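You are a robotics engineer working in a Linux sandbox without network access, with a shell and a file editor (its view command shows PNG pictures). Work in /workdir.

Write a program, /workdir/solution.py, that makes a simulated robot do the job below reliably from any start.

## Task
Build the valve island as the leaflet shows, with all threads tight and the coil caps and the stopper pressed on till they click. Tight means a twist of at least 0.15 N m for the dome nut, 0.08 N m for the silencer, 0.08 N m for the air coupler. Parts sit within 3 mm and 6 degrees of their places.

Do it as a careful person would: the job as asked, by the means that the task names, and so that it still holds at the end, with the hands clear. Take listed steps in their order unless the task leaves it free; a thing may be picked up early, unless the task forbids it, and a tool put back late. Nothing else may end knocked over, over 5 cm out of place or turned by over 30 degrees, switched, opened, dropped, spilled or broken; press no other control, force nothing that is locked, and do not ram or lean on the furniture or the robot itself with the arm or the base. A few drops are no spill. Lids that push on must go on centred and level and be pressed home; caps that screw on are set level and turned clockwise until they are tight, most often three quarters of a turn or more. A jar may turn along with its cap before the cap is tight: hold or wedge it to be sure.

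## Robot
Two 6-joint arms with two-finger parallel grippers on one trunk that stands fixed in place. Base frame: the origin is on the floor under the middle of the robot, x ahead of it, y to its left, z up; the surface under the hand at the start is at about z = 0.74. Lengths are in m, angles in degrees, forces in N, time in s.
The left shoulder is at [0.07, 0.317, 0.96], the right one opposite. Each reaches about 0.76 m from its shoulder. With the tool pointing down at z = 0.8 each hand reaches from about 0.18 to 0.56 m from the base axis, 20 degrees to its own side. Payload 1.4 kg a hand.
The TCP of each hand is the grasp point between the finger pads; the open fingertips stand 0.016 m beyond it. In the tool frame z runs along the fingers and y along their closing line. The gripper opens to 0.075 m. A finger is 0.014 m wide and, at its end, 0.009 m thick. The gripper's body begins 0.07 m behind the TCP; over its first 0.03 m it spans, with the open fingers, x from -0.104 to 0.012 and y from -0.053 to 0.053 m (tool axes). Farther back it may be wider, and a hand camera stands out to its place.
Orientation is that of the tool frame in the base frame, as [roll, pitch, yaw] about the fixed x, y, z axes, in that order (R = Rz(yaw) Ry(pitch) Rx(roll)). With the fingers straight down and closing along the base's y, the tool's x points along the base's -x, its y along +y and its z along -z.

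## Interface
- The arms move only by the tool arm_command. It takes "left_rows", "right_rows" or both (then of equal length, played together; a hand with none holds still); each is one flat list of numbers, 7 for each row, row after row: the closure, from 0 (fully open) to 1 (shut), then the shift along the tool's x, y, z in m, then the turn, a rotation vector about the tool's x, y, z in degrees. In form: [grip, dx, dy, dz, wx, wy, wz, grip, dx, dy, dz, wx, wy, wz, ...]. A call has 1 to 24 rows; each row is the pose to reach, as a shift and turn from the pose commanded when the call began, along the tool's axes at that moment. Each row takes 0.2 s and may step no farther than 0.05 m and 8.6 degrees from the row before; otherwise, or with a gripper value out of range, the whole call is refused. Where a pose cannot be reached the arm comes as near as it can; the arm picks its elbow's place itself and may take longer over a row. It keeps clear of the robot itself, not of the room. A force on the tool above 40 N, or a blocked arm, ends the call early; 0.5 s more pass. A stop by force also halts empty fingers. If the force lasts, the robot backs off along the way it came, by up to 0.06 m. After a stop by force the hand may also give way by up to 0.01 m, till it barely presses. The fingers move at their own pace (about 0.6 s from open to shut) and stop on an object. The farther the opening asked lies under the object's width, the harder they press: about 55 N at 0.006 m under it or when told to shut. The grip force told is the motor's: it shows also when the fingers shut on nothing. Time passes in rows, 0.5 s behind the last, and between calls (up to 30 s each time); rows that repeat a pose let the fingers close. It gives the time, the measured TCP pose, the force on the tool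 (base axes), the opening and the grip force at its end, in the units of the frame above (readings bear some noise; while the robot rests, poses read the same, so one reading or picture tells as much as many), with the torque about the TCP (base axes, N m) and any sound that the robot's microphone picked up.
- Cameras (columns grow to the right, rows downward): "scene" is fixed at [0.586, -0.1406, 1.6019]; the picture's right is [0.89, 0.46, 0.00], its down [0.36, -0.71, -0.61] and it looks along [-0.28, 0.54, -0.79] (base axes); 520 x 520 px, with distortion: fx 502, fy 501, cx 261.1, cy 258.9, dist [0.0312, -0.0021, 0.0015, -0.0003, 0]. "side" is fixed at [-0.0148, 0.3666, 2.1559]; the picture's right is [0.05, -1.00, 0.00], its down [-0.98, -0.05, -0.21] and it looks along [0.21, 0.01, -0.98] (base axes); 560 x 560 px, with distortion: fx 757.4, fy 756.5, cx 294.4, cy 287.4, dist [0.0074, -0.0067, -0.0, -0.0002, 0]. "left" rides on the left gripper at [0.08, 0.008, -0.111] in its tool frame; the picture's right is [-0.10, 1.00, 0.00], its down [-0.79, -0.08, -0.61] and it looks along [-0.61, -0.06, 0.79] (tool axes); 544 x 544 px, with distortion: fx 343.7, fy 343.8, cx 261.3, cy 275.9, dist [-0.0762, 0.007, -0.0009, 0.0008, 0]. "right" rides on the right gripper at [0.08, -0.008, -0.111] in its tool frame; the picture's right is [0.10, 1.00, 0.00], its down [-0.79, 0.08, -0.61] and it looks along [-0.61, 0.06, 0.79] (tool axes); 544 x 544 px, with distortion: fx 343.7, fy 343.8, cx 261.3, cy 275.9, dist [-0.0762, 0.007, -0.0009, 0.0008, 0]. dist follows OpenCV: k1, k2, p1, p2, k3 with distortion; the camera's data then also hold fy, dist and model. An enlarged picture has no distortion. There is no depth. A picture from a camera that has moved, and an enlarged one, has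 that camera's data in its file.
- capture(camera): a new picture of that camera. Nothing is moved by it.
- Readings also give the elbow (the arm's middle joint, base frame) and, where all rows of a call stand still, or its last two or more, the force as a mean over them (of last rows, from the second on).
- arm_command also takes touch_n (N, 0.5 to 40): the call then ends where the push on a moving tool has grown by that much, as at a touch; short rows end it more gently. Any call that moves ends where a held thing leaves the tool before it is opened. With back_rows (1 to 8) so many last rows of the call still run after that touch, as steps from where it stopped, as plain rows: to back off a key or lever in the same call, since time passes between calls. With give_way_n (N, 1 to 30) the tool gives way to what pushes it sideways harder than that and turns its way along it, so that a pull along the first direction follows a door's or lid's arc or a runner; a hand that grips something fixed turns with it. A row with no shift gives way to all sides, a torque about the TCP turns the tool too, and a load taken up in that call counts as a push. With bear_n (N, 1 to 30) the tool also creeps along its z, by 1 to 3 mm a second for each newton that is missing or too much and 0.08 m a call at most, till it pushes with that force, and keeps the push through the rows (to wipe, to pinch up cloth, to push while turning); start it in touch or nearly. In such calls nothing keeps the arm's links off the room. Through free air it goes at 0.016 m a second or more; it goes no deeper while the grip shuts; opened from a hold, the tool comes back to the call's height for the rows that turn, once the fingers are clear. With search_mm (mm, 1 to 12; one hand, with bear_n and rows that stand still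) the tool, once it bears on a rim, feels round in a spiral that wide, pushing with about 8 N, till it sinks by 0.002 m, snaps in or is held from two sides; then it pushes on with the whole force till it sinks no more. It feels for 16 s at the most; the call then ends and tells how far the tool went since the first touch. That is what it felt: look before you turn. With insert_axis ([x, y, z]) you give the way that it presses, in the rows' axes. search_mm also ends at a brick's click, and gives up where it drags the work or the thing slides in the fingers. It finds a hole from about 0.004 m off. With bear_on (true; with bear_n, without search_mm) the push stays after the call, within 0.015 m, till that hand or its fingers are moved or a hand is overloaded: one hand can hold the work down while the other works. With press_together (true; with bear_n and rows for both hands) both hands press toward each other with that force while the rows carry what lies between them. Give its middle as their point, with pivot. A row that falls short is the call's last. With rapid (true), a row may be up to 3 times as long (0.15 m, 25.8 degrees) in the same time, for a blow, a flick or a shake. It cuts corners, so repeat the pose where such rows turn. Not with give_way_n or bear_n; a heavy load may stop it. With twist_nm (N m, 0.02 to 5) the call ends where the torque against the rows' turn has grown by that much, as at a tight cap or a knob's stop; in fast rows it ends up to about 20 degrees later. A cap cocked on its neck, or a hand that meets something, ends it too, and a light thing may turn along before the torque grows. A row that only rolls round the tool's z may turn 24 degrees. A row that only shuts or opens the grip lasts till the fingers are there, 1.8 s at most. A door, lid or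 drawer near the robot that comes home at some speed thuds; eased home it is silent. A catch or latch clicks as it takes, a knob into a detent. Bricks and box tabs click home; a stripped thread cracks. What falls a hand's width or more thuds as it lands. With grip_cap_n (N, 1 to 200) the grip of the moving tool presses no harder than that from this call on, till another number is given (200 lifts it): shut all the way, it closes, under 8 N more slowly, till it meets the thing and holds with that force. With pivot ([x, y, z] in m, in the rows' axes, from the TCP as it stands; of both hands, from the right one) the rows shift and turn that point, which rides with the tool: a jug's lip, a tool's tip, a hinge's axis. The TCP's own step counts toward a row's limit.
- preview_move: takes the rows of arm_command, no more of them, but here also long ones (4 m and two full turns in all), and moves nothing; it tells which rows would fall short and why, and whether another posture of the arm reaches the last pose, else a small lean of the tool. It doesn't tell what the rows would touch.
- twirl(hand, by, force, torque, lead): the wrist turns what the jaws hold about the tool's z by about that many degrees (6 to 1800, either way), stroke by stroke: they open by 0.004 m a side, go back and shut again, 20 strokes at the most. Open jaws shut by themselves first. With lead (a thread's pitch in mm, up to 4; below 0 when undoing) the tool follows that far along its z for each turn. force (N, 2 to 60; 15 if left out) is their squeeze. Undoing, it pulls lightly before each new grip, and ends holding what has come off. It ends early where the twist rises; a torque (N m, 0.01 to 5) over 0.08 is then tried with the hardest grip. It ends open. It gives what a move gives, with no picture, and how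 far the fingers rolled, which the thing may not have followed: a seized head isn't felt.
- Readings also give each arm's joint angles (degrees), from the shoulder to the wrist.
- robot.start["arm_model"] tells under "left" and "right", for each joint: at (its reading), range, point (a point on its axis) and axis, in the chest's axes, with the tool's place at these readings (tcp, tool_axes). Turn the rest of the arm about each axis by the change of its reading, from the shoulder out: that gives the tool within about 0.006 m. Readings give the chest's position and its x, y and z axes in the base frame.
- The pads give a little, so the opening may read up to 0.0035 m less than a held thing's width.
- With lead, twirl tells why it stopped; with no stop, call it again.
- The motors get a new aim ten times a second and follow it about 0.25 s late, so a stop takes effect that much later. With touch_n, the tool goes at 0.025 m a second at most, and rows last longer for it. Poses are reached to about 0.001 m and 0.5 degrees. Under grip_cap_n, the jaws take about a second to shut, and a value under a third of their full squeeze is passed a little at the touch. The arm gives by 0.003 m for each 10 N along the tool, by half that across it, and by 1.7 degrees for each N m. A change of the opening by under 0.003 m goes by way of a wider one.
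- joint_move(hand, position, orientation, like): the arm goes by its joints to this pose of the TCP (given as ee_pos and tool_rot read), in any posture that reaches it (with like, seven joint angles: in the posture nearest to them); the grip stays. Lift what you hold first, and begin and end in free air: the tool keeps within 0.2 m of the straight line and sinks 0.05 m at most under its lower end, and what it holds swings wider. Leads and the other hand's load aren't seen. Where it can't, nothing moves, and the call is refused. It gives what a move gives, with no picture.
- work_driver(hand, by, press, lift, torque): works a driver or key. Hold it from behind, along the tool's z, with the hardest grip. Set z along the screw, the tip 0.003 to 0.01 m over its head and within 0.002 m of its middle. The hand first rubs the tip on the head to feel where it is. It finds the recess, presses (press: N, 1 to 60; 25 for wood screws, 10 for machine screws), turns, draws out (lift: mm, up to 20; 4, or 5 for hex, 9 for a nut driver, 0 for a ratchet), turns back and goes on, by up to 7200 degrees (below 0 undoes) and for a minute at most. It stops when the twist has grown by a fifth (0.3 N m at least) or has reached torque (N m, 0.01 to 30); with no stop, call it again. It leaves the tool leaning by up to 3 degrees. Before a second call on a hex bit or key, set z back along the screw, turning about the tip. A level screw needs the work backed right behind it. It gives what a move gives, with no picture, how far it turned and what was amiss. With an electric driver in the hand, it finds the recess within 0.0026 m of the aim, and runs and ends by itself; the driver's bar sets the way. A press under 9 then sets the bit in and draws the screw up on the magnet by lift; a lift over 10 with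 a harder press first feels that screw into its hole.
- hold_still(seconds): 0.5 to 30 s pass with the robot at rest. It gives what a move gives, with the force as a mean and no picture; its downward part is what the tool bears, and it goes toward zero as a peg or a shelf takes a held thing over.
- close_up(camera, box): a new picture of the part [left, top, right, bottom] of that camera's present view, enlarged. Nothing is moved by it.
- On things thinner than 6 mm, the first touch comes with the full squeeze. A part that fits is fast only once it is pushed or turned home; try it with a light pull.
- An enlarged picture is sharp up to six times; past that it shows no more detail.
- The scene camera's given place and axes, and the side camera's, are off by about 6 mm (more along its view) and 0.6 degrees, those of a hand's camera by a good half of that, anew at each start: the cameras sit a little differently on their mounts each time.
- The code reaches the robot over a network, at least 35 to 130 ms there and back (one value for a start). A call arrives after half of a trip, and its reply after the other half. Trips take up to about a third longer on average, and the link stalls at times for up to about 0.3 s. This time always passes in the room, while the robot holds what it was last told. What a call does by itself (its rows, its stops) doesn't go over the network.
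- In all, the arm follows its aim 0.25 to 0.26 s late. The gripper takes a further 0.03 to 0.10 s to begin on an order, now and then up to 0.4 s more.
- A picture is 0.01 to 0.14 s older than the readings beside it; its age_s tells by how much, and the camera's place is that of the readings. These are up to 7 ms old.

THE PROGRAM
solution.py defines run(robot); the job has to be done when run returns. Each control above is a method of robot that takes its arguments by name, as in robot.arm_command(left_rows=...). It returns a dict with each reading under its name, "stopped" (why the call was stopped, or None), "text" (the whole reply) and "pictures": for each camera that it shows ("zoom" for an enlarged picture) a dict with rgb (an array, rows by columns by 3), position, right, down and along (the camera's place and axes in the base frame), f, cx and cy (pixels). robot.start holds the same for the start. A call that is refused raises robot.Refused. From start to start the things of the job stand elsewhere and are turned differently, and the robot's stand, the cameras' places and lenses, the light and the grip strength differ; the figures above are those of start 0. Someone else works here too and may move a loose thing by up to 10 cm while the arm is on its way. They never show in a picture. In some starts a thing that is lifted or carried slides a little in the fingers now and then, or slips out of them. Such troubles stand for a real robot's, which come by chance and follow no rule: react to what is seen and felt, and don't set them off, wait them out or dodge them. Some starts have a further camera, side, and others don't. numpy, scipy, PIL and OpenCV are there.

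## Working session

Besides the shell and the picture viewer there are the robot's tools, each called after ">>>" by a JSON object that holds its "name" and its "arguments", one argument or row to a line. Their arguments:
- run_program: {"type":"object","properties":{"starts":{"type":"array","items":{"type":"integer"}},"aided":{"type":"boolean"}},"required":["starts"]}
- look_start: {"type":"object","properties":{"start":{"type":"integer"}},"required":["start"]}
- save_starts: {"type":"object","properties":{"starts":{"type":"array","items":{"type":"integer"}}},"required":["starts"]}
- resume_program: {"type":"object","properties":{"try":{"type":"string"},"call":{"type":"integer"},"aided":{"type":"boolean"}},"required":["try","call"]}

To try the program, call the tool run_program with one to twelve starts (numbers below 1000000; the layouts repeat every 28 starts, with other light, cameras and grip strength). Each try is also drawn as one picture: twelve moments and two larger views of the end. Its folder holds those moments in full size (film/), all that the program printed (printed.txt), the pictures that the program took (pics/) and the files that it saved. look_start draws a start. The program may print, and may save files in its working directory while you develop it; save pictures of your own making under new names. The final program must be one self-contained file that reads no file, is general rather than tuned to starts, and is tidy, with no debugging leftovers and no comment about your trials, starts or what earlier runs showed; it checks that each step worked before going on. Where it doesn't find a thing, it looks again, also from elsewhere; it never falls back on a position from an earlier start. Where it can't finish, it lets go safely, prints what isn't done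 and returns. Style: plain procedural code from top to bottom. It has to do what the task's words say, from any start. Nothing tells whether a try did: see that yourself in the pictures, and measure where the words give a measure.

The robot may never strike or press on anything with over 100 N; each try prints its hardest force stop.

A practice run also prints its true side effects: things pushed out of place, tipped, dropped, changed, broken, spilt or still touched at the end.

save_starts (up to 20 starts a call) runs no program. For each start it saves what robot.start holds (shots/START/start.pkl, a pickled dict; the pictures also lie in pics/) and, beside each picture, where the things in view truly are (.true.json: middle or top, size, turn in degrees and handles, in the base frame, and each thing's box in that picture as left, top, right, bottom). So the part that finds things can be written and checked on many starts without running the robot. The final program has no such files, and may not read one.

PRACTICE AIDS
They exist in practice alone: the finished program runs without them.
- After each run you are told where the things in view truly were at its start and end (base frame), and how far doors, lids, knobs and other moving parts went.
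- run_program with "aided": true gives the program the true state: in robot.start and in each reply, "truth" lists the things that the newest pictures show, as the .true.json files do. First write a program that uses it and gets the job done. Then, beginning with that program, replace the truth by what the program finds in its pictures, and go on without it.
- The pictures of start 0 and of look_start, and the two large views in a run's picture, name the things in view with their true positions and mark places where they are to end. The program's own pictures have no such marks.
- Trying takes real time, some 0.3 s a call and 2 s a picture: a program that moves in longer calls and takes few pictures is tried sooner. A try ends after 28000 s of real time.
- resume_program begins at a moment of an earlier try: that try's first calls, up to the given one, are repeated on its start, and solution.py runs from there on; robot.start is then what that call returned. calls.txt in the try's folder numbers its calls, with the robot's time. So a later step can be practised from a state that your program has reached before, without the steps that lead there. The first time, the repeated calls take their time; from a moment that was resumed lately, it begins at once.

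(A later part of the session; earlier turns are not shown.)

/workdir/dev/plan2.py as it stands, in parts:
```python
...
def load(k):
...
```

View /workdir/runs/040_start197/film.png

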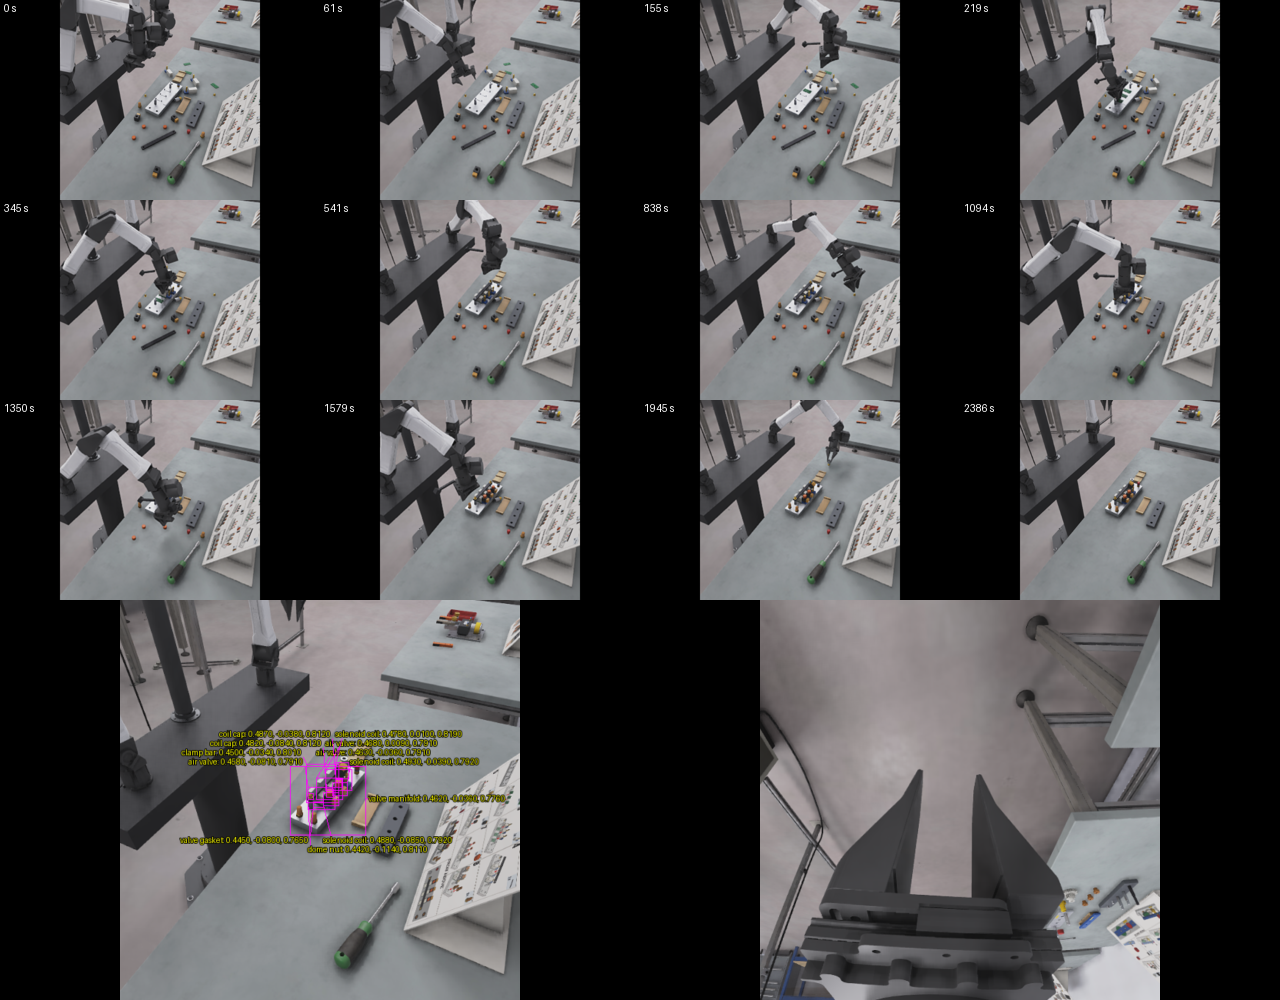

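```bash
cd /workdir; cat src/l_mounting.py; ls runs/040_start197 runs/040_start197/pics | head -20; ls runs/040_start197/pics | wc -l; tail -5 runs/040_start197/calls.txt | cut -c1-250
```

```text
# ---------------------------------------------------------------- fitting parts on the manifold

PRESSED = ("cap", "stopper")


def over_seat(cell, seat, height):
    """The tool's pose that holds the part at a height over a pose on the manifold."""
    return moved(manifold_pose(cell) @ seat, UP * height) @ inverse(held_pose(cell))


def seat_error(cell, seat, x=None):
    """How the followed part lies off a pose on the manifold, along and about the manifold's axes."""
    return unshift(pose(p=-seat[:3, 3]) @ inverse(manifold_pose(cell, x)) @ part_pose(cell, x) @ inverse(pose(seat[:3, :3])))


def look_at_seat(cell, thing, whole=False):
    """Measures the manifold and the held part in one picture, after a wider one if asked."""
    if whole:
        thing.pose = part_pose(cell)
        find_work(cell, shoot(cell, cell.holder))
    view = view_part(cell, cell.holder, thing, max(0.045 - MODELS[thing.kind].radius, 0.012))
    if not measure_manifold(cell, view) and not whole:
        find_work(cell, shoot(cell, cell.holder))
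    find_in_hand(cell, view, thing)


def enter(cell, plan, seat):
    """Lowers the held part onto its pins or stud, or into its hole; where it lands beside them, it hops and tries again."""
    hand, thing, entry, dip = plan.hand, plan.thing, seat.entry, max(6 * MM + seat.rest / 3, 0.28 * seat.entry)
    cell.tried.append(over_seat(cell, plan.seat, 0))
    arrive(cell, hand, over_seat(cell, plan.seat, entry), 22 * MM, without=[thing])
    loosen_grip(cell, 0.3 * MM)
    look_at_seat(cell, thing, True)
    sight = (inverse(manifold_pose(cell)) @ (part_pose(cell) - camera_pose(cell, hand)))[:3, 3] * [1, 1, 0]
    goal = moved(plan.seat, seat.lead * sight / norm(sight))
    for attempt in range(10):
        if pose_costs(cell, hand, over_seat(cell, goal, seat.rest + 2 * MM)[None], cell.arms[hand].width, obstacles(cell, [thing])) == np.inf:
            raise RuntimeError(f"the {thing.kind} has slid too far in the fingers")
        if attempt or norm(seat_error(cell, goal)[:2]) > 6 * MM or norm(seat_error(cell, goal)[3:]) > 4 * DEG:
            arrive(cell, hand, over_seat(cell, goal, entry), 8 * MM, without=[thing])
        else:
            close_in(cell, hand, over_seat(cell, goal, entry), 9 * MM)
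        look_at_seat(cell, thing)
        close_in(cell, hand, over_seat(cell, goal, entry), -dip, False)
        loosen_manifold(cell, 0.7 * MM)
        loosen_grip(cell, 0.3 * MM)
        look_at_seat(cell, thing)
        height = seat_error(cell, goal)[2]
        if thing.kind in THREADED and not seat.rest < height < entry and (height < entry or cell.arms[hand].force[2] > 2):
            learn(cell, lambda x: seat_error(cell, goal, x)[2:3] - np.clip(height, seat.rest, entry), np.eye(1) / (0.4 * MM) ** 2)
        error = seat_error(cell, goal)
        sunk = error[2] < max(entry - dip / 2, (entry + seat.rest) / 2) + 1.5 * MM * (thing.kind == "nut")
        if sunk and norm(error[:2]) < (1.7 * MM if thing.kind == "nut" else 2.5 * MM):
            learn(cell, lambda x: seat_error(cell, plan.seat, x)[:2], np.eye(2) / (0.4 * MM) ** 2)
            thing.seat, thing.fast = moved(plan.seat, UP * seat.rest), False
            return
        glide(cell, hand, [moved(tool_pose(cell, hand), UP * (entry + 10 * MM - error[2]))], last=0.01)
        loosen_manifold(cell, 0.7 * MM)
    raise RuntimeError(f"the {thing.kind} does not go onto its seat")


def clicked(cell):
    """Whether a catch was heard to take, and not to give again."""
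    return max(cell.sounds.rfind("snap"), cell.sounds.rfind("click")) > cell.sounds.rfind("pop")


def press_home(cell, hand, goal, forces):
    """Presses down at a pose ever harder till a click is heard, and eases off."""
    for force in forces:
        if not clicked(cell):
            bear_down(cell, hand, goal, force)
    bear_down(cell, hand, tool_pose(cell, hand), 0)


def push_top(cell, thing):
    """Presses on a part that stands on its seat with the shut fingertips; gives the hand that did it."""
    top = MODELS[thing.kind].corners[:, 2].max() / MM
    stroke = plan_stroke(cell, thing, site((0, 0, top), 0, 0, top), STROKE_STEP, None)
    hover_seated(cell, stroke.hand, thing, stroke.grip, stroke.site)
    work_fingers(cell, stroke.hand, 0, 30)
    reach_grip(cell, stroke.hand, moved(thing.pose @ stroke.grip, 4 * MM * UP), stroke.site)
    press_home(cell, stroke.hand, thing.pose @ stroke.grip, (7, 12, 18, 25))
    glide(cell, stroke.hand, [backed_off(thing.pose @ stroke.grip, 25 * MM)], last=0.015)
    work_fingers(cell, stroke.hand, 30 * MM)
    return stroke.hand


def check_seat(cell, hand, thing, seat):
    """Looks, from elsewhere too, whether a part that was let go sits on its seat; one that does not is loose again."""
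    loosen_manifold(cell, 1.5 * MM)
    goal, thing.seat = pose(thing.seat[:3, :3], seat.pose[:3, 3]), None
    remodel(cell)
    doubt = np.array([0.7 * MM, 0.7 * MM, 1.5 * MM, 2 * DEG, 2 * DEG, (8 if thing.kind in THREADED else 2) * DEG])
    for attempt in range(3):
        thing.pose = manifold_pose(cell) @ goal
        view = shoot(cell, hand) if hand and not attempt else look_at(cell, middle_of(thing), (0.16, 0.22))
        if view is None:
            continue
        find_work(cell, view)
        for scale in (1, 3):
            set_part(cell, manifold_pose(cell) @ goal, scale * doubt)
            if measure_part(cell, view_part(cell, view.hand, thing, 0.012), thing, 0.55 if thing.kind == "bar" else 0.4):
                centred = learn(cell, lambda x: seat_error(cell, goal, x)[:2], np.eye(2) / (0.6 * MM) ** 2, limit=16) < 16
                error = seat_error(cell, goal)
                if centred and error[2] < (1.5 if thing.kind == "gasket" else 2.2) * MM and norm(error[3:5]) < 5 * DEG:
                    thing.seat = goal
                    return remodel(cell)
                cell.handled = None
                break
    thing.fast = False
    raise RuntimeError(f"the {thing.kind} does not sit right")


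# ---------------------------------------------------------------- screwing
#
# A part is run down its thread in long strokes, till the twist rises. Then it is gripped anew,
# and turned on slowly till the twist is well over the one asked.

STROKE_STEP = 10 * DEG
PITCH = 1 * MM
TIGHT = {"nut": 0.15, "silencer": 0.08, "coupler": 0.08}
TURNING_SITES = {"nut": site((0, 0, 5.5), 90, 10, 3.5, 55),
                 "silencer": site((0, 0, 28), 90, 14, 21, 55),
                 "coupler": site((0, 0, 34), 90, 21.8, 26, 55)}


def stroke_costs(cell, hand, thing, start, width):
    """The cost of each pose of a clockwise turn about a part from a tool pose, with shut and with open fingers."""
    poses = np.array([spun(start, -k * STROKE_STEP, thing.pose[:3, 3]) for k in range(36)])
    columns = obstacles(cell, [thing])
    return [pose_costs(cell, hand, poses, width + margin, columns) for margin in (4 * MM, 10 * MM)]


def longest_stroke(shut, wide, most):
    """The merit and the angle of the best stroke from the first of some poses."""
    ahead = np.arange(1, int(most / STROKE_STEP + 1.5))
    angles = ahead * STROKE_STEP
    merits = angles * max(1, 2 / most) - 0.35 / angles - np.cumsum(np.where(shut[ahead] < 3, 0.06 * shut[ahead] ** 2, np.inf)) - 0.4 * wide[ahead]
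    return merits.max(), angles[merits.argmax()] * np.isfinite(merits.max())


def plan_stroke(cell, thing, place, most, last_hand):
    """The best stroke on a seated part, a nut being gripped by its flats: the hand, its pose in the part's frame and the angle."""
    best = Record(merit=-np.inf)
    for hand, tilt in itertools.product(working_hands(cell), np.array([0, 15, 28, 40, -12]) * DEG):
        start = thing.pose @ grasp_at(place, 1, tilt)
        shut, wide = stroke_costs(cell, hand, thing, start, place.width)
        for k in range(0, 36, 6 if thing.kind == "nut" else 1):
            merit, angle = longest_stroke(np.roll(shut, -k), np.roll(wide, -k), most)
            first = spun(start, -k * STROKE_STEP, thing.pose[:3, 3])
            merit -= 0.6 * wide[k] + 1.2 * abs(tilt) + 0.3 * (hand != last_hand) + 0.5 * repeat_costs(cell, first)
            if merit > best.merit:
                best = Record(merit=merit, hand=hand, site=place, grip=inverse(thing.pose) @ first, angle=angle)
    if best.merit == -np.inf:
        raise RuntimeError(f"no hand has room to work on the {thing.kind}")
    return best


def hover_seated(cell, hand, thing, grip, place):
    """Brings the open fingers over a part that is on the manifold; grip is the tool's pose in the part's frame."""
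    for attempt in range(3):
        goal = thing.pose @ grip
        arrive(cell, hand, goal, depth_of(thing, goal) + 8 * MM, best_opening(cell, thing, goal, place.width))
        view = shoot(cell, hand, middle_of(thing), 0.055)
        if not measure_manifold(cell, view):
            find_work(cell, shoot(cell, hand))
        set_part(cell, thing.pose, np.array([0.3 * MM, 0.3 * MM, 0.5 * MM, 0.5 * DEG, 0.5 * DEG, 8 * DEG]))
        if thing.kind == "nut" and measure_part(cell, view, thing):
            thing.seat = spun(thing.seat, seat_error(cell, thing.seat)[5])
        refresh(cell)
        gap = unshift(inverse(goal) @ thing.pose @ grip)
        if norm(gap[:3]) < 7 * MM and norm(gap[3:]) < 12 * DEG:
            break


def grip_seated(cell, hand, thing, grip, place):
    cell.tried.append(thing.pose @ grip)
    hover_seated(cell, hand, thing, grip, place)
    reach_grip(cell, hand, thing.pose @ grip, place, 3.5 * MM if thing.kind == "nut" else 6 * MM)
    shut_on(cell, hand, thing, place)
    cell.tried.pop()
    set_part(cell, thing.pose, np.full(6, 0.5 * MM))
    reframe_part(cell, hand)


def twist_on(cell, hand, angle, twist):
    """Turns the held part on from where the robot's aim stands, so that nothing shifts sideways; tells whether the twist rose that much."""
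    tool, axis, n = tool_pose(cell, hand), part_pose(cell)[:3, 3], int(angle / (2.5 * DEG)) + 1
    steps = [unshift(inverse(tool) @ spun(tool, -angle * min(k + 1, n) / n, axis)) for k in range(n + 1)]
    rows = [float(x) for step in steps for x in (1, *step[:3], *step[3:] / DEG)]
    reply = cell.robot.arm_command(**{hand + "_rows": rows}, twist_nm=float(twist))
    take_readings(cell, reply)
    lose_aim(cell, hand)
    return "torque" in (reply["stopped"] or "")


def turn_held(cell, hand, thing, angle, pace, twist, again=0.0):
    """Turns the held part clockwise about its own axis, bearing lightly on it; tells whether the twist rose that much.

    With again, the twist has to rise a second time within that further angle.
    """
    n, start = int(angle / pace) + 1, tool_pose(cell, hand)
    poses = np.array([spun(start, -angle * k / n, part_pose(cell)[:3, 3]) for k in range(n + 1)])
    lean = np.clip(np.diff(joints_for(cell, hand, poses), axis=0) / PRESLIDING, -1, 1)
    postures = list(joints_for(cell, hand, poses[1:], lean))
    risen = drive(cell, hand, [row(q, push=np.r_[-2 * UP, 0, 0, 0]) for q in postures + postures[-1:]], False, twist_nm=float(twist))
    if risen and again:
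        risen = twist_on(cell, hand, again, twist)
    turned = (0.5 - unshift(tool_pose(cell, hand) @ inverse(start))[5]) % (2 * np.pi) - 0.5
    thing.seat = moved(spun(thing.seat, seat_error(cell, thing.seat)[5]), -UP * PITCH * turned / (2 * np.pi))
    return risen


def start_thread(cell, hand, thing):
    """Gives the part its first turn, and feels by a light pull whether its thread has caught."""
    angle = longest_stroke(*stroke_costs(cell, hand, thing, tool_pose(cell, hand), cell.arms[hand].width), 150 * DEG)[1]
    height = tool_pose(cell, hand)[2, 3]
    turn_held(cell, hand, thing, max(angle, 30 * DEG), 7 * DEG, 0.2)
    if cell.arms[hand].force[2] > -2.5:
        bear_down(cell, hand, moved(tool_pose(cell, hand), 3 * MM * UP), -3)
    if tool_pose(cell, hand)[2, 3] > height + 5 * MM:
        thing.seat = None
        raise RuntimeError(f"the thread of the {thing.kind} has not caught")
    let_go(cell, hand, thing)


def screw_in(cell, hand, thing, seat):
    """Turns a part in its thread, stroke by stroke, till it is tight; gives the hand that did it."""
    snug, tight, pulls = False, False, 0
    for attempt in range(50):
        loosen_manifold(cell, 2 * MM)
        refresh(cell)
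        left = (thing.seat - seat.pose)[2, 3] / PITCH * 2 * np.pi
        stroke = plan_stroke(cell, thing, TURNING_SITES[thing.kind], (80 if snug else 240) * DEG, hand)
        hand = stroke.hand
        grip_seated(cell, hand, thing, stroke.grip, stroke.site)
        if snug:
            twist = TIGHT[thing.kind] * np.clip(2.2 - 0.1 * pulls, 1.1, 1.45)
            tight = turn_held(cell, hand, thing, 0.7 * stroke.angle, 2.5 * DEG, twist, 0.3 * stroke.angle)
            tight &= left < 300 * DEG or pulls > 1
            snug, pulls = left - stroke.angle < 300 * DEG, pulls + 1
        else:
            snug = turn_held(cell, hand, thing, stroke.angle, 7 * DEG, 0.15 if left - stroke.angle > 300 * DEG else 0.065)
            snug |= left - stroke.angle < -300 * DEG
        thing.seat[2, 3] = max(thing.seat[2, 3], seat.pose[2, 3] - PITCH)
        let_go(cell, hand, thing)
        if tight:
            return hand
    raise RuntimeError(f"the {thing.kind} does not come tight")
runs/040_start197:
calls.txt
film
film.png
pics
printed.txt
solution.py

runs/040_start197/pics:
000_left.json
000_left.png
000_right.json
000_right.png
000_scene.json
000_scene.png
000_side.json
000_side.png
004_zoom.json
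004_zoom.png
005_zoom.json
684
1170 2377.8 s capture
1171 2378.2 s close_up
1172 2379.9 s arm_command
1173 2383.1 s arm_command
1174 2386.2 s arm_command
```

```bash
cd /workdir; cat > dev/ps.py <<'E'
import sys,glob,cv2,numpy as np,re,json
run,a,b=sys.argv[1],int(sys.argv[2]),int(sys.argv[3]);step=int(sys.argv[4]) if len(sys.argv)>4 else 1;S=int(sys.argv[5]) if len(sys.argv)>5 else 200
d='/workdir/runs/%s_start%s/pics/'%tuple(run.split('_'))
fs=sorted(glob.glob(d+'*.png'),key=lambda f:int(f.split('/')[-1].split('_')[0]))
fs=[f for f in fs if a<=int(f.split('/')[-1].split('_')[0])<=b][::step]
ims=[]
for f in fs:
    im=cv2.resize(cv2.imread(f),(S,S),interpolation=cv2.INTER_AREA);cv2.putText(im,f.split('/')[-1][:-4],(2,12),0,.45,(0,255,255),1);ims.append(im)
n=1400//S
while len(ims)%n:ims.append(ims[0]*0)
cv2.imwrite('/workdir/dev/ps_%s.png'%run,np.vstack([np.hstack(ims[i:i+n]) for i in range(0,len(ims),n)]));print(len(fs))
E
ls runs/040_start197/pics | grep png | sort -n | tail -3; cat runs/040_start197/pics/005_zoom.json | head -c 600; python dev/ps.py 040_197 760 1400 3 175
```

```text
1230_zoom.png
1235_left.png
1236_zoom.png
{"position": [0.7723, -0.741, 1.4631], "right": [0.9003, 0.4352, 0.0], "down": [0.2966, -0.6136, -0.7318], "along": [-0.3185, 0.6589, -0.6815], "f": 1413.6, "cx": 108.0, "cy": 529.5, "age_s": 0.053}42
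```

View /workdir/dev/ps_040_197.png

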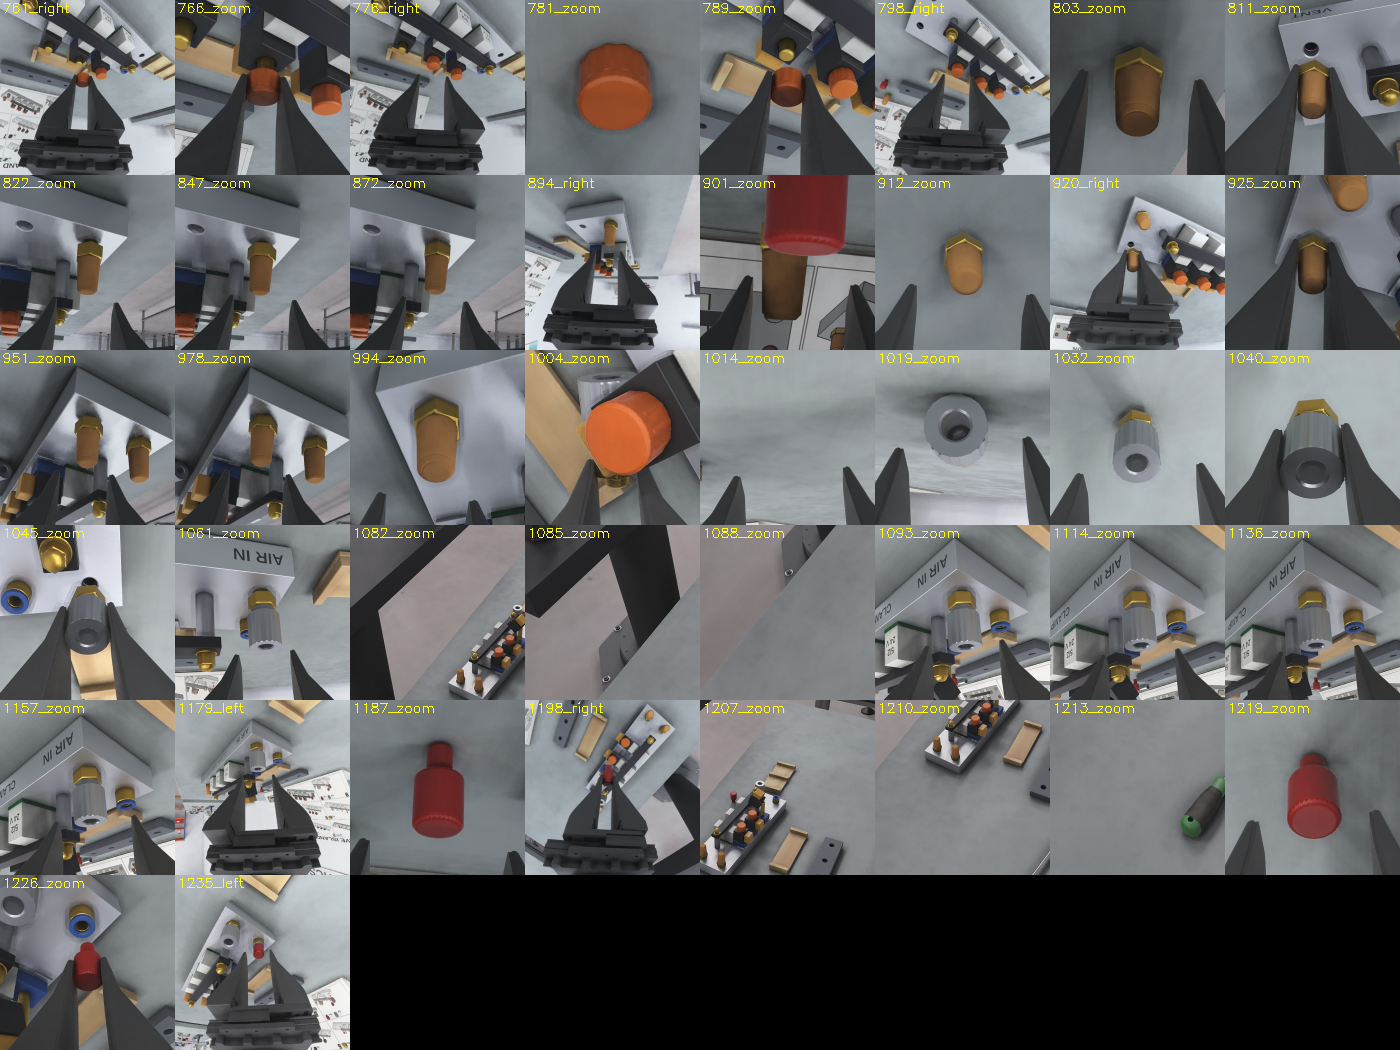

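```bash
cd /workdir; python dev/ps.py 040_197 985 1034 1 280; python - <<'E'
import json,glob
for n in range(985,1035):
    for f in glob.glob('/workdir/runs/040_start197/pics/%d_*.json'%n):
        j=json.load(open(f));print(f.split('/')[-1],j['position'],j['along'])
E
sed -n 925,975p runs/040_start197/calls.txt | tr '\n' ';'
```

```text
16
986_zoom.json [0.4431, -0.2573, 0.9007] [0.1991, 0.8025, -0.5624]
993_right.json [0.4339, -0.2476, 0.9109] [0.3215, 0.7317, -0.6009]
994_zoom.json [0.4339, -0.2477, 0.9109] [0.3214, 0.7317, -0.601]
998_zoom.json [0.4312, -0.0054, 0.8922] [0.6958, 0.1847, -0.694]
1000_zoom.json [0.4372, -0.004, 0.8797] [0.7078, 0.0985, -0.6996]
1004_zoom.json [0.4325, 0.0136, 0.896] [0.7048, 0.0519, -0.7075]
1007_zoom.json [0.3767, 0.3126, 0.8916] [0.6183, 0.0448, -0.7847]
1009_zoom.json [0.4194, 0.2801, 0.8983] [0.3344, 0.3159, -0.8879]
1014_zoom.json [0.3254, 0.4356, 0.8131] [0.8331, -0.5401, -0.119]
1015_left.json [0.3253, 0.4356, 0.813] [0.8331, -0.5402, -0.119]
1017_zoom.json [0.3592, 0.4997, 0.8161] [0.8746, -0.4749, -0.0973]
1019_zoom.json [0.3639, 0.5061, 0.7829] [0.841, -0.5401, -0.033]
1023_zoom.json [0.3679, 0.5134, 0.8042] [0.8353, -0.5497, 0.0128]
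1027_zoom.json [0.4541, 0.3474, 0.9319] [0.0969, 0.0564, -0.9937]
1032_zoom.json [0.4586, 0.248, 0.921] [0.0878, 0.6507, -0.7542]
1034_zoom.json [0.4317, 0.2596, 0.92] [0.3042, 0.5909, -0.7472]
925 1855.6 s close_up;926 1858.0 s arm_command;927 1859.0 s arm_command;928 1860.7 s arm_command;929 1861.9 s arm_command;930 1863.9 s arm_command;931 1865.3 s arm_command;932 1865.5 s capture;933 1865.8 s close_up;934 1885.2 s arm_command;935 1889.1 s arm_command;936 1892.9 s arm_command;937 1893.0 s close_up;938 1896.5 s arm_command;939 1896.6 s close_up;940 1898.5 s arm_command;941 1899.5 s arm_command;942 1900.9 s arm_command;943 1900.9 s close_up;944 1904.6 s arm_command;945 1907.7 s arm_command;946 1907.8 s close_up;947 1911.1 s arm_command;948 1911.2 s close_up;949 1913.2 s arm_command;950 1915.1 s arm_command;951 1916.6 s arm_command;952 1922.4 s arm_command;953 1922.4 s close_up;954 1924.2 s capture;955 1929.3 s arm_command;956 1929.3 s close_up;957 1932.8 s arm_command;958 1932.8 s close_up;959 1934.7 s arm_command;960 1935.7 s arm_command;961 1937.1 s arm_command;962 1937.2 s close_up;963 1940.8 s arm_command;964 1944.9 s arm_command;965 1945.0 s close_up;966 1946.8 s arm_command;967 1947.8 s arm_command;968 1949.4 s arm_command;969 1953.2 s arm_command;970 1953.3 s close_up;971 1956.3 s arm_command;972 1956.4 s close_up;973 1958.5 s arm_command;974 1958.5 s close_up;975 1960.3 s arm_command;
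```

View /workdir/dev/ps_040_197.png

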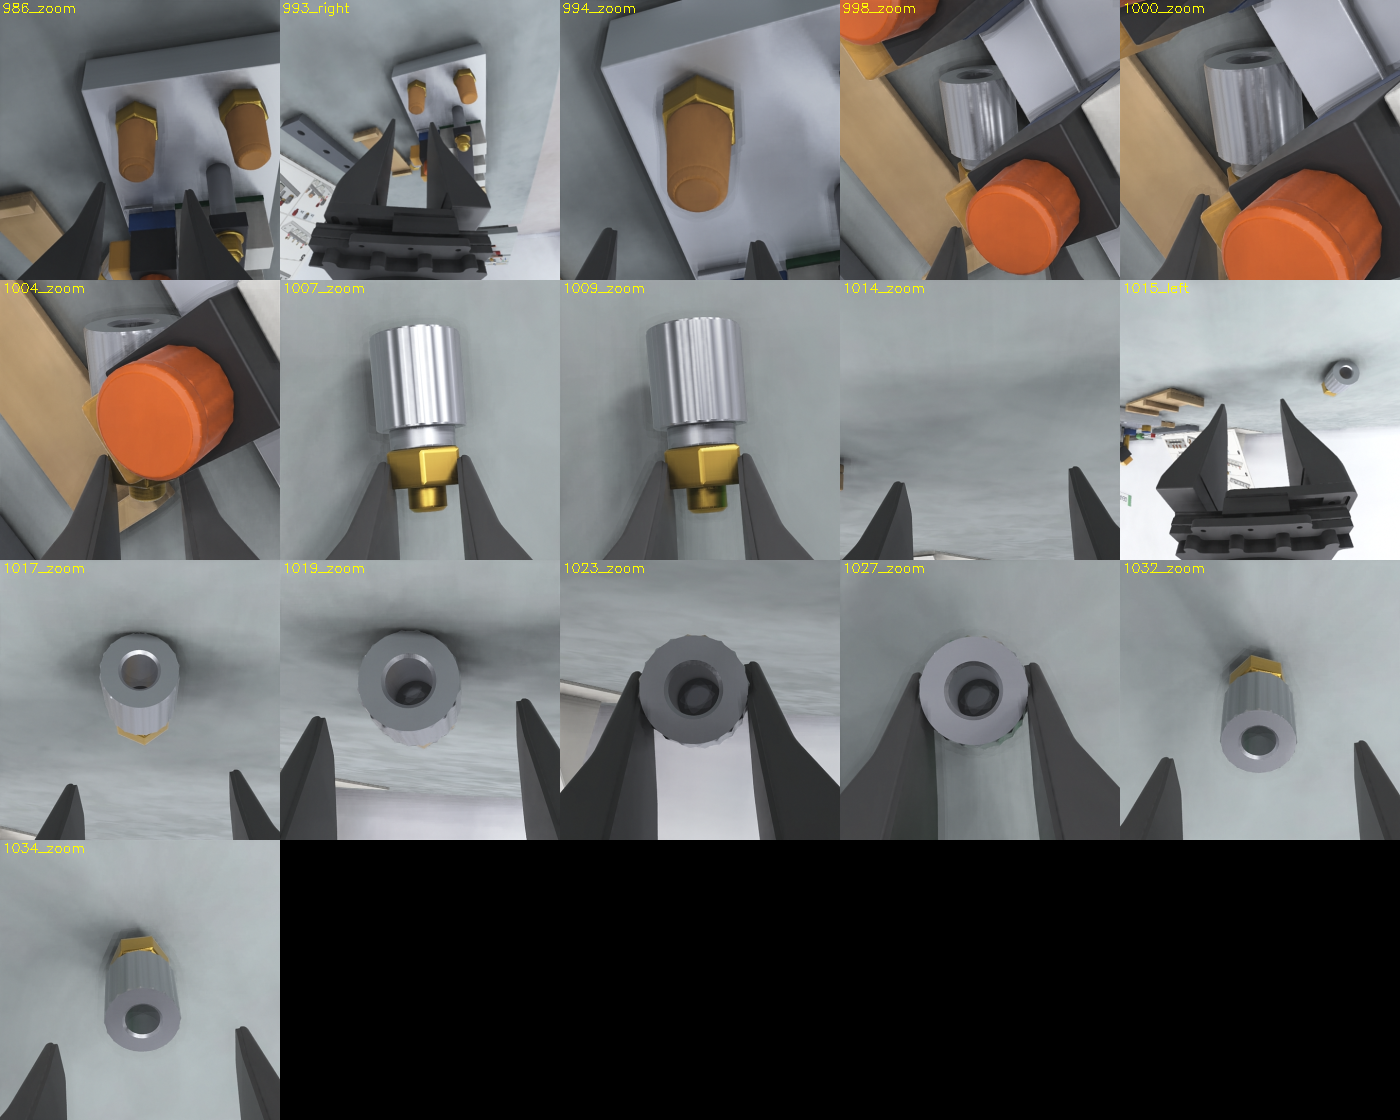

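```bash
cd /workdir; for s in 195 196 199 203; do ls runs/040_start$s/pics | grep png | sort -n | tail -1; done; python dev/ps.py 040_195 290 700 2 155; python dev/ps.py 040_199 230 700 3 175; sed -n 1,125p src/k_pushing.py
```

```text
598_zoom.png
1006_zoom.png
461_zoom.png
1642_zoom.png
69
43


# ---------------------------------------------------------------- pushing a part to where it can be gripped
#
# The pusher is the end of the shut fingers or, for a longer reach, the end of the bar, held aslope.
# Its path has six poses: high and low over the start, the start, the stop, low and high over the stop.

STRANDED = 11
POOR_GRASP = 16
FAIR_PICK = 6
FINGER_END = TIP_CORNERS * [1, 0.01, 1]
BAR_END = np.array([[89, -8, 0], [89, 8, 0]]) * MM
BAR_GRASPS = [Record(site=place, tool=grasp_at(place, side, tilt * DEG), opening=place.width, cost=4 + place.cost + abs(tilt) / 40)
              for place in (site((-x, 0, 4), 90, 16, 1, 55, x / 40) for x in (20, 45, 70)) for side in (1, -1) for tilt in (-30, -15, 0, 20, 35, 47)]


def stranded(cell, thing):
    """Whether a part lies so that there will be no fair grasp on it."""
    columns = surroundings(cell, thing)
    return not any(grasp.cost < STRANDED for count in (1500, 12000, 40000) for hand in working_hands(cell)
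                   for grasp in rough_grasps(cell, hand, thing, count, columns))


def push_ways(cell, thing, held):
    """The shifts that take a part, without meeting anything, toward places where it could be gripped, and what each leaves to do."""
    lengths, place, columns = np.arange(0, 0.26, 0.015)[:, None], SITES[thing.kind][0], surroundings(cell, thing)
    ways = copies(48)[:, :3, 0] * lengths[..., None]
    ends = middle_of(thing) * [1, 1, 0] + TABLE * UP + ways
    balls, near = apply(thing.pose, body_balls(thing.kind)[:, :3]), obstacles(cell, [thing] + held)
    gaps = np.array([gap_to(near, balls + way).min(-1) for way in ways[:, :, None]])
    x, y, _ = np.moveaxis(apply(inverse(cell.bench), ends), -1, 0)
    free = np.logical_and.accumulate((gaps > min(gaps[0, 0] - MM, 6 * MM)) & (abs(x) < 0.52) & (y > -0.14)
                                     & (ends[..., 0] > min(ends[0, 0, 0] - MM, 0.18)))
    grasps = copies(12)[:, None] @ np.array([grasp_at(place, 1, tilt * DEG) for tilt in (-28, -10, 15, 32, 46)])
    tools = np.array([pose(p=end) @ grasps for end in ends[free]]).reshape(-1, 4, 4)
    costs = np.full(free.shape, 20.0)
    for hand in working_hands(cell):
        costs[free] = np.minimum(costs[free], 2 * pose_costs(cell, hand, tools, place.width + 12 * MM, columns).reshape(-1, 60).min(1))
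    costs[1:] = (costs[1:] + costs[:-1]) / 2
    left = np.minimum.accumulate((np.where(costs < 12, costs, np.inf) + lengths / 0.01)[::-1])[::-1] - lengths / 0.01
    good = free & (lengths > 0.025) & (lengths < 0.125) & (left < np.inf)
    return Record(ways=ways[good], costs=(left + lengths / 0.06)[good])


def strew_pushes(random, thing, ways, held, count):
    """Random paths for the fingers, or for the held bar, that push a part along some ways; each with its cost and its way."""
    k = random.integers(len(ways.ways), size=count)
    ahead, askew = ways.ways[k] / norm(ways.ways[k])[:, None], random.normal(0, 12, count) * DEG
    quarters = random.integers(-1, 2 if held else 3, count)
    pitch, roll = random.uniform(*([(4, -36), (40, 36)] if held else [(-55, -30), (35, 30)]), (count, 2)).T * DEG
    R = turn(2, np.arctan2(ahead[:, 1], ahead[:, 0]) + askew + quarters * np.pi / 2) @ turn(1, pitch) @ turn(0, roll)
    R, end = (R, BAR_END) if held else (R @ FINGERS_DOWN, FINGER_END)
    corners, middle = apply(thing.pose, MODELS[thing.kind].corners), middle_of(thing)
    height, run_up = np.ptp(corners[:, 2]), random.uniform(8 * MM, 22 * MM, count)
    places = middle + ahead * (((corners - middle) @ ahead.T).min(0) - 9 * MM - run_up)[:, None] - R @ end.mean(0)
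    costs = ways.costs[k] + 6 * abs(np.sin(2 * askew)) + 2 * abs(roll)
    if held:
        overlap = np.minimum(random.uniform(10 * MM, 28 * MM, count), 0.45 * height / np.sin(pitch)) * abs(quarters)
        places += R[:, :, 0] * overlap[:, None]
        costs += 3 * pitch + 4 * np.exp(-overlap / (12 * MM))
    places[:, 2] = corners[:, 2].min() + np.clip(0.6 * height - 11 * MM, -5 * MM, MM) - (R[:, 2] @ end.T).min(1)
    ends = np.stack([pose(R, places), pose(R, places + ways.ways[k] + ahead * run_up[:, None])], 1)
    if held:
        lengthwise, back = (random.random(count) < 0.5 * (middle[0] < 0.2))[:, None, None], -R[:, None, :, 0] * [1, 1, 0]
        low = moved(ends, np.where(lengthwise, 25 * MM * back + 12 * MM * UP, 22 * MM * UP))
        high = moved(ends, np.where(lengthwise, 0.11 * back + 55 * MM * UP, [np.clip(0.42 - middle[0], -40 * MM, 45 * MM), 0, 65 * MM]))
    else:
        low, high = backed_off(ends, 30 * MM), backed_off(ends, 70 * MM)
    return Record(paths=np.stack([high[:, 0], low[:, 0], ends[:, 0], ends[:, 1], low[:, 1], high[:, 1]], 1), costs=costs, ways=ways.ways[k])


def path_costs(cell, thing, held, paths, balls):
    """A charge for the narrowest gap that some balls have along each path; the part itself counts only on the way in."""
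    columns, gaps = obstacles(cell, [thing] + held), np.ones(len(paths))
    for stage in (2, 3, 2.5, 1, 0, 4, 5, 2.2, 2.8, 2.1, 2.35, 2.65, 2.9, 0.5, 4.5):
        good, k = gaps > 2 * MM, min(int(stage), 4)
        poses = paths[good, k] + (paths[good, k + 1] - paths[good, k]) * (stage - k)
        gaps[good] = np.minimum(gaps[good], clearance(np.vstack([columns, columns_of(thing)]) if stage <= 2 else columns, poses, balls))
    return np.where(gaps > 2 * MM, 14 * np.exp(-abs(gaps) / (5 * MM)), np.inf)


def open_pushes(cell, thing, held):
    """Random pushes on which the held bar meets nothing else, the cheapest first, or None."""
    ways = push_ways(cell, thing, held)
    if not len(ways.ways):
        return None
    many = strew_pushes(cell.random, thing, ways, held, 30000)
    if held:
        many.costs += path_costs(cell, thing, held, many.paths, body_balls("bar"))
    k = np.argsort(many.costs)[:np.isfinite(many.costs).sum()]
    return Record(paths=many.paths[k], costs=many.costs[k], ways=many.ways[k]) if len(k) else None


def best_push(cell, hand, thing, pushes, held, tool, limit=np.inf):
    """The best of some pushes for a hand whose pose in the pusher's frame is tool, if it costs less than the limit."""
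    best, opening, columns = Record(cost=np.inf), 16 * MM * len(held), obstacles(cell, [thing] + held)
    some = np.flatnonzero(pushes.costs + 2.5 < limit)
    for stage in (2, 3, 0, 5):
        some = some[room_in_joints(joints_for(cell, hand, pushes.paths[some, stage] @ tool)) > 0]
    for k in np.split(some, range(300, len(some), 300)):
        if not len(k) or pushes.costs[k[0]] + 2.5 >= limit:
            break
        paths = pushes.paths[k] @ tool
        costs = pushes.costs[k] + repeat_costs(cell, paths[:, 2])
        for stage, weight in ((2, 0.7), (3, 0.7), (0, 0.3), (5, 0.3)):
            costs[costs < limit] += weight * pose_costs(cell, hand, paths[costs < limit, stage], opening, columns, 0)
        costs[costs < limit] += path_costs(cell, thing, held, paths[costs < limit], hand_balls(opening))
        i = costs.argmin()
        if costs[i] < limit:
            best, limit = Record(cost=costs[i], hand=hand, path=paths[i], way=pushes.ways[k[i]], pushes=pushes, pick=None), costs[i]
    return best


def picking_costs(cell, hand, grasp, poses, columns):
    """What a grasp costs on the bar at each of some poses."""
    tools = poses.reshape(-1, 4, 4) @ grasp.tool
    return np.minimum(pose_costs(cell, hand, tools, grasp.opening + 10 * MM, columns) + repeat_costs(cell, tools), 30)


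def plan_push(cell, thing):
    """The best push for a part; pick is the plan by which the bar has to be taken for it, if any."""
    best, pushes = Record(cost=np.inf), open_pushes(cell, thing, [])
    for hand in working_hands(cell) if pushes else ():
        best = min(best, best_push(cell, hand, thing, pushes, [], np.eye(4), best.cost), key=lambda plan: plan.cost)
    for bar in loose_parts(cell, "bar") if best.cost > 16 and thing.kind != "bar" else ():
```

View /workdir/dev/ps_040_195.png

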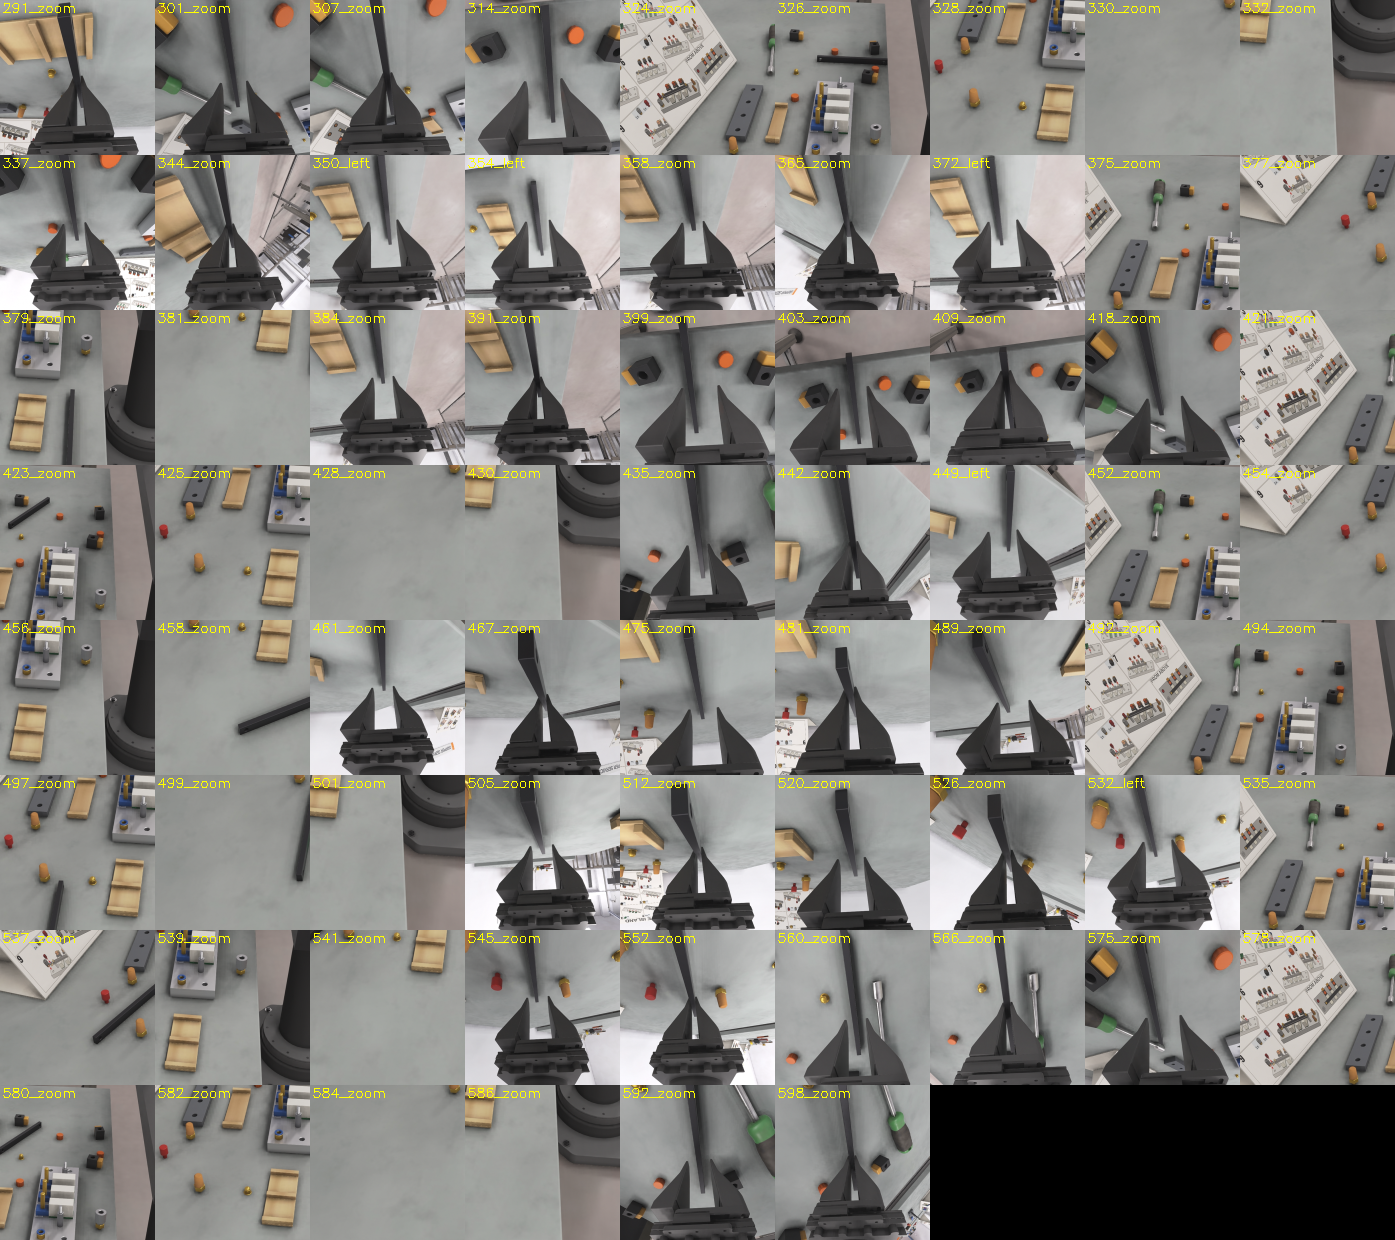

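View /workdir/dev/ps_040_199.png

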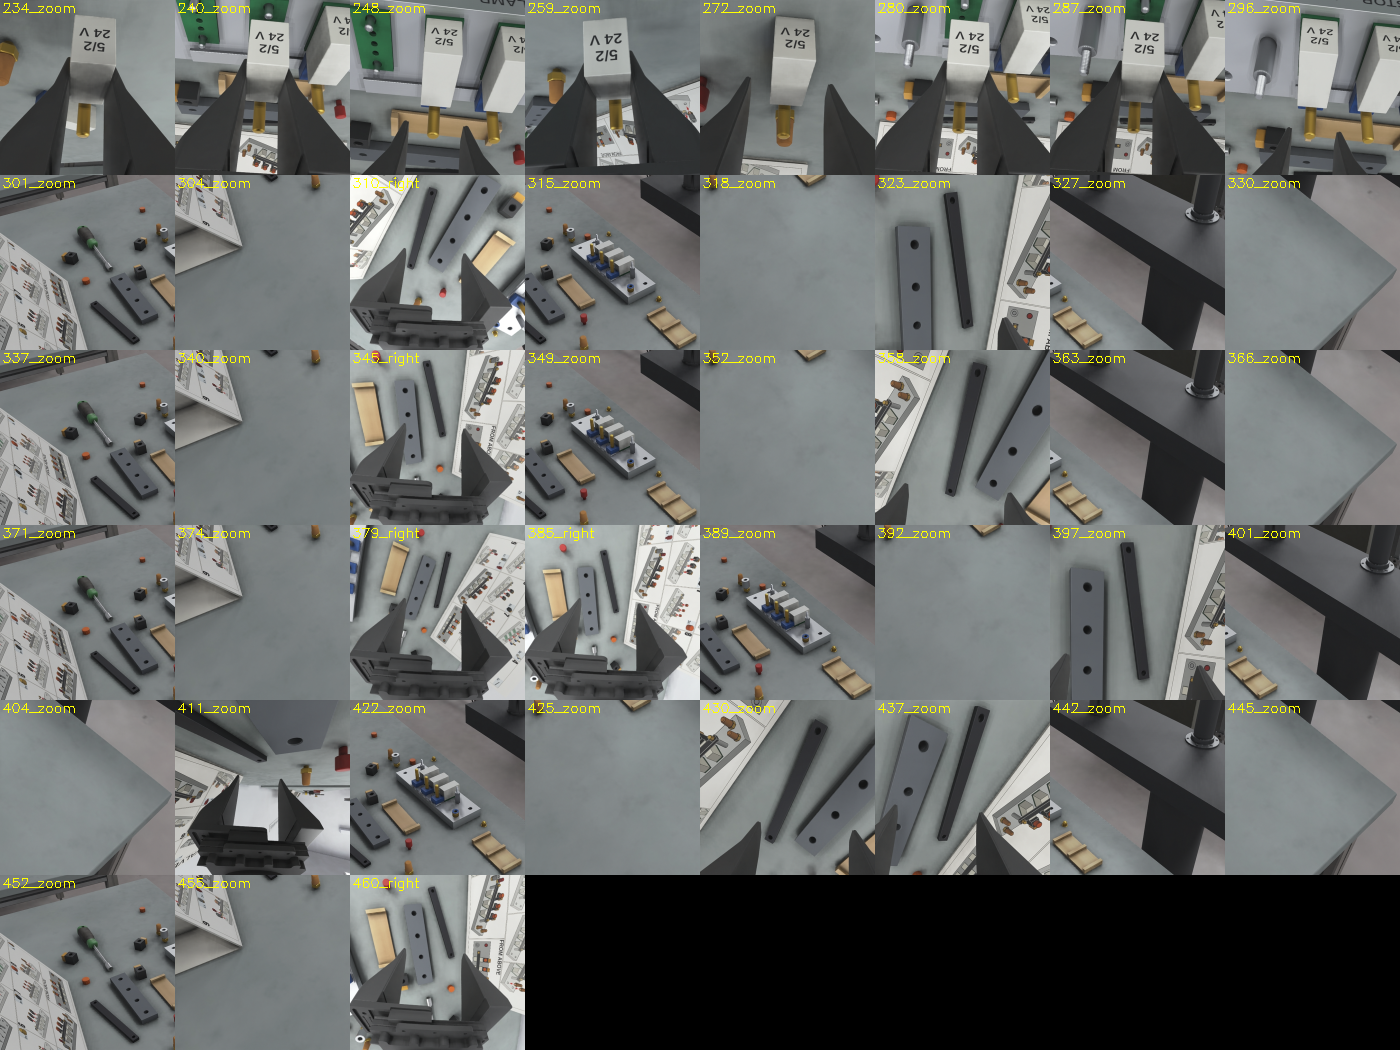

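```bash
cd /workdir; python dev/ps.py 040_203 1040 1642 4 175;  python dev/ps.py 040_196 150 620 3 155
```

```text
70
79
```

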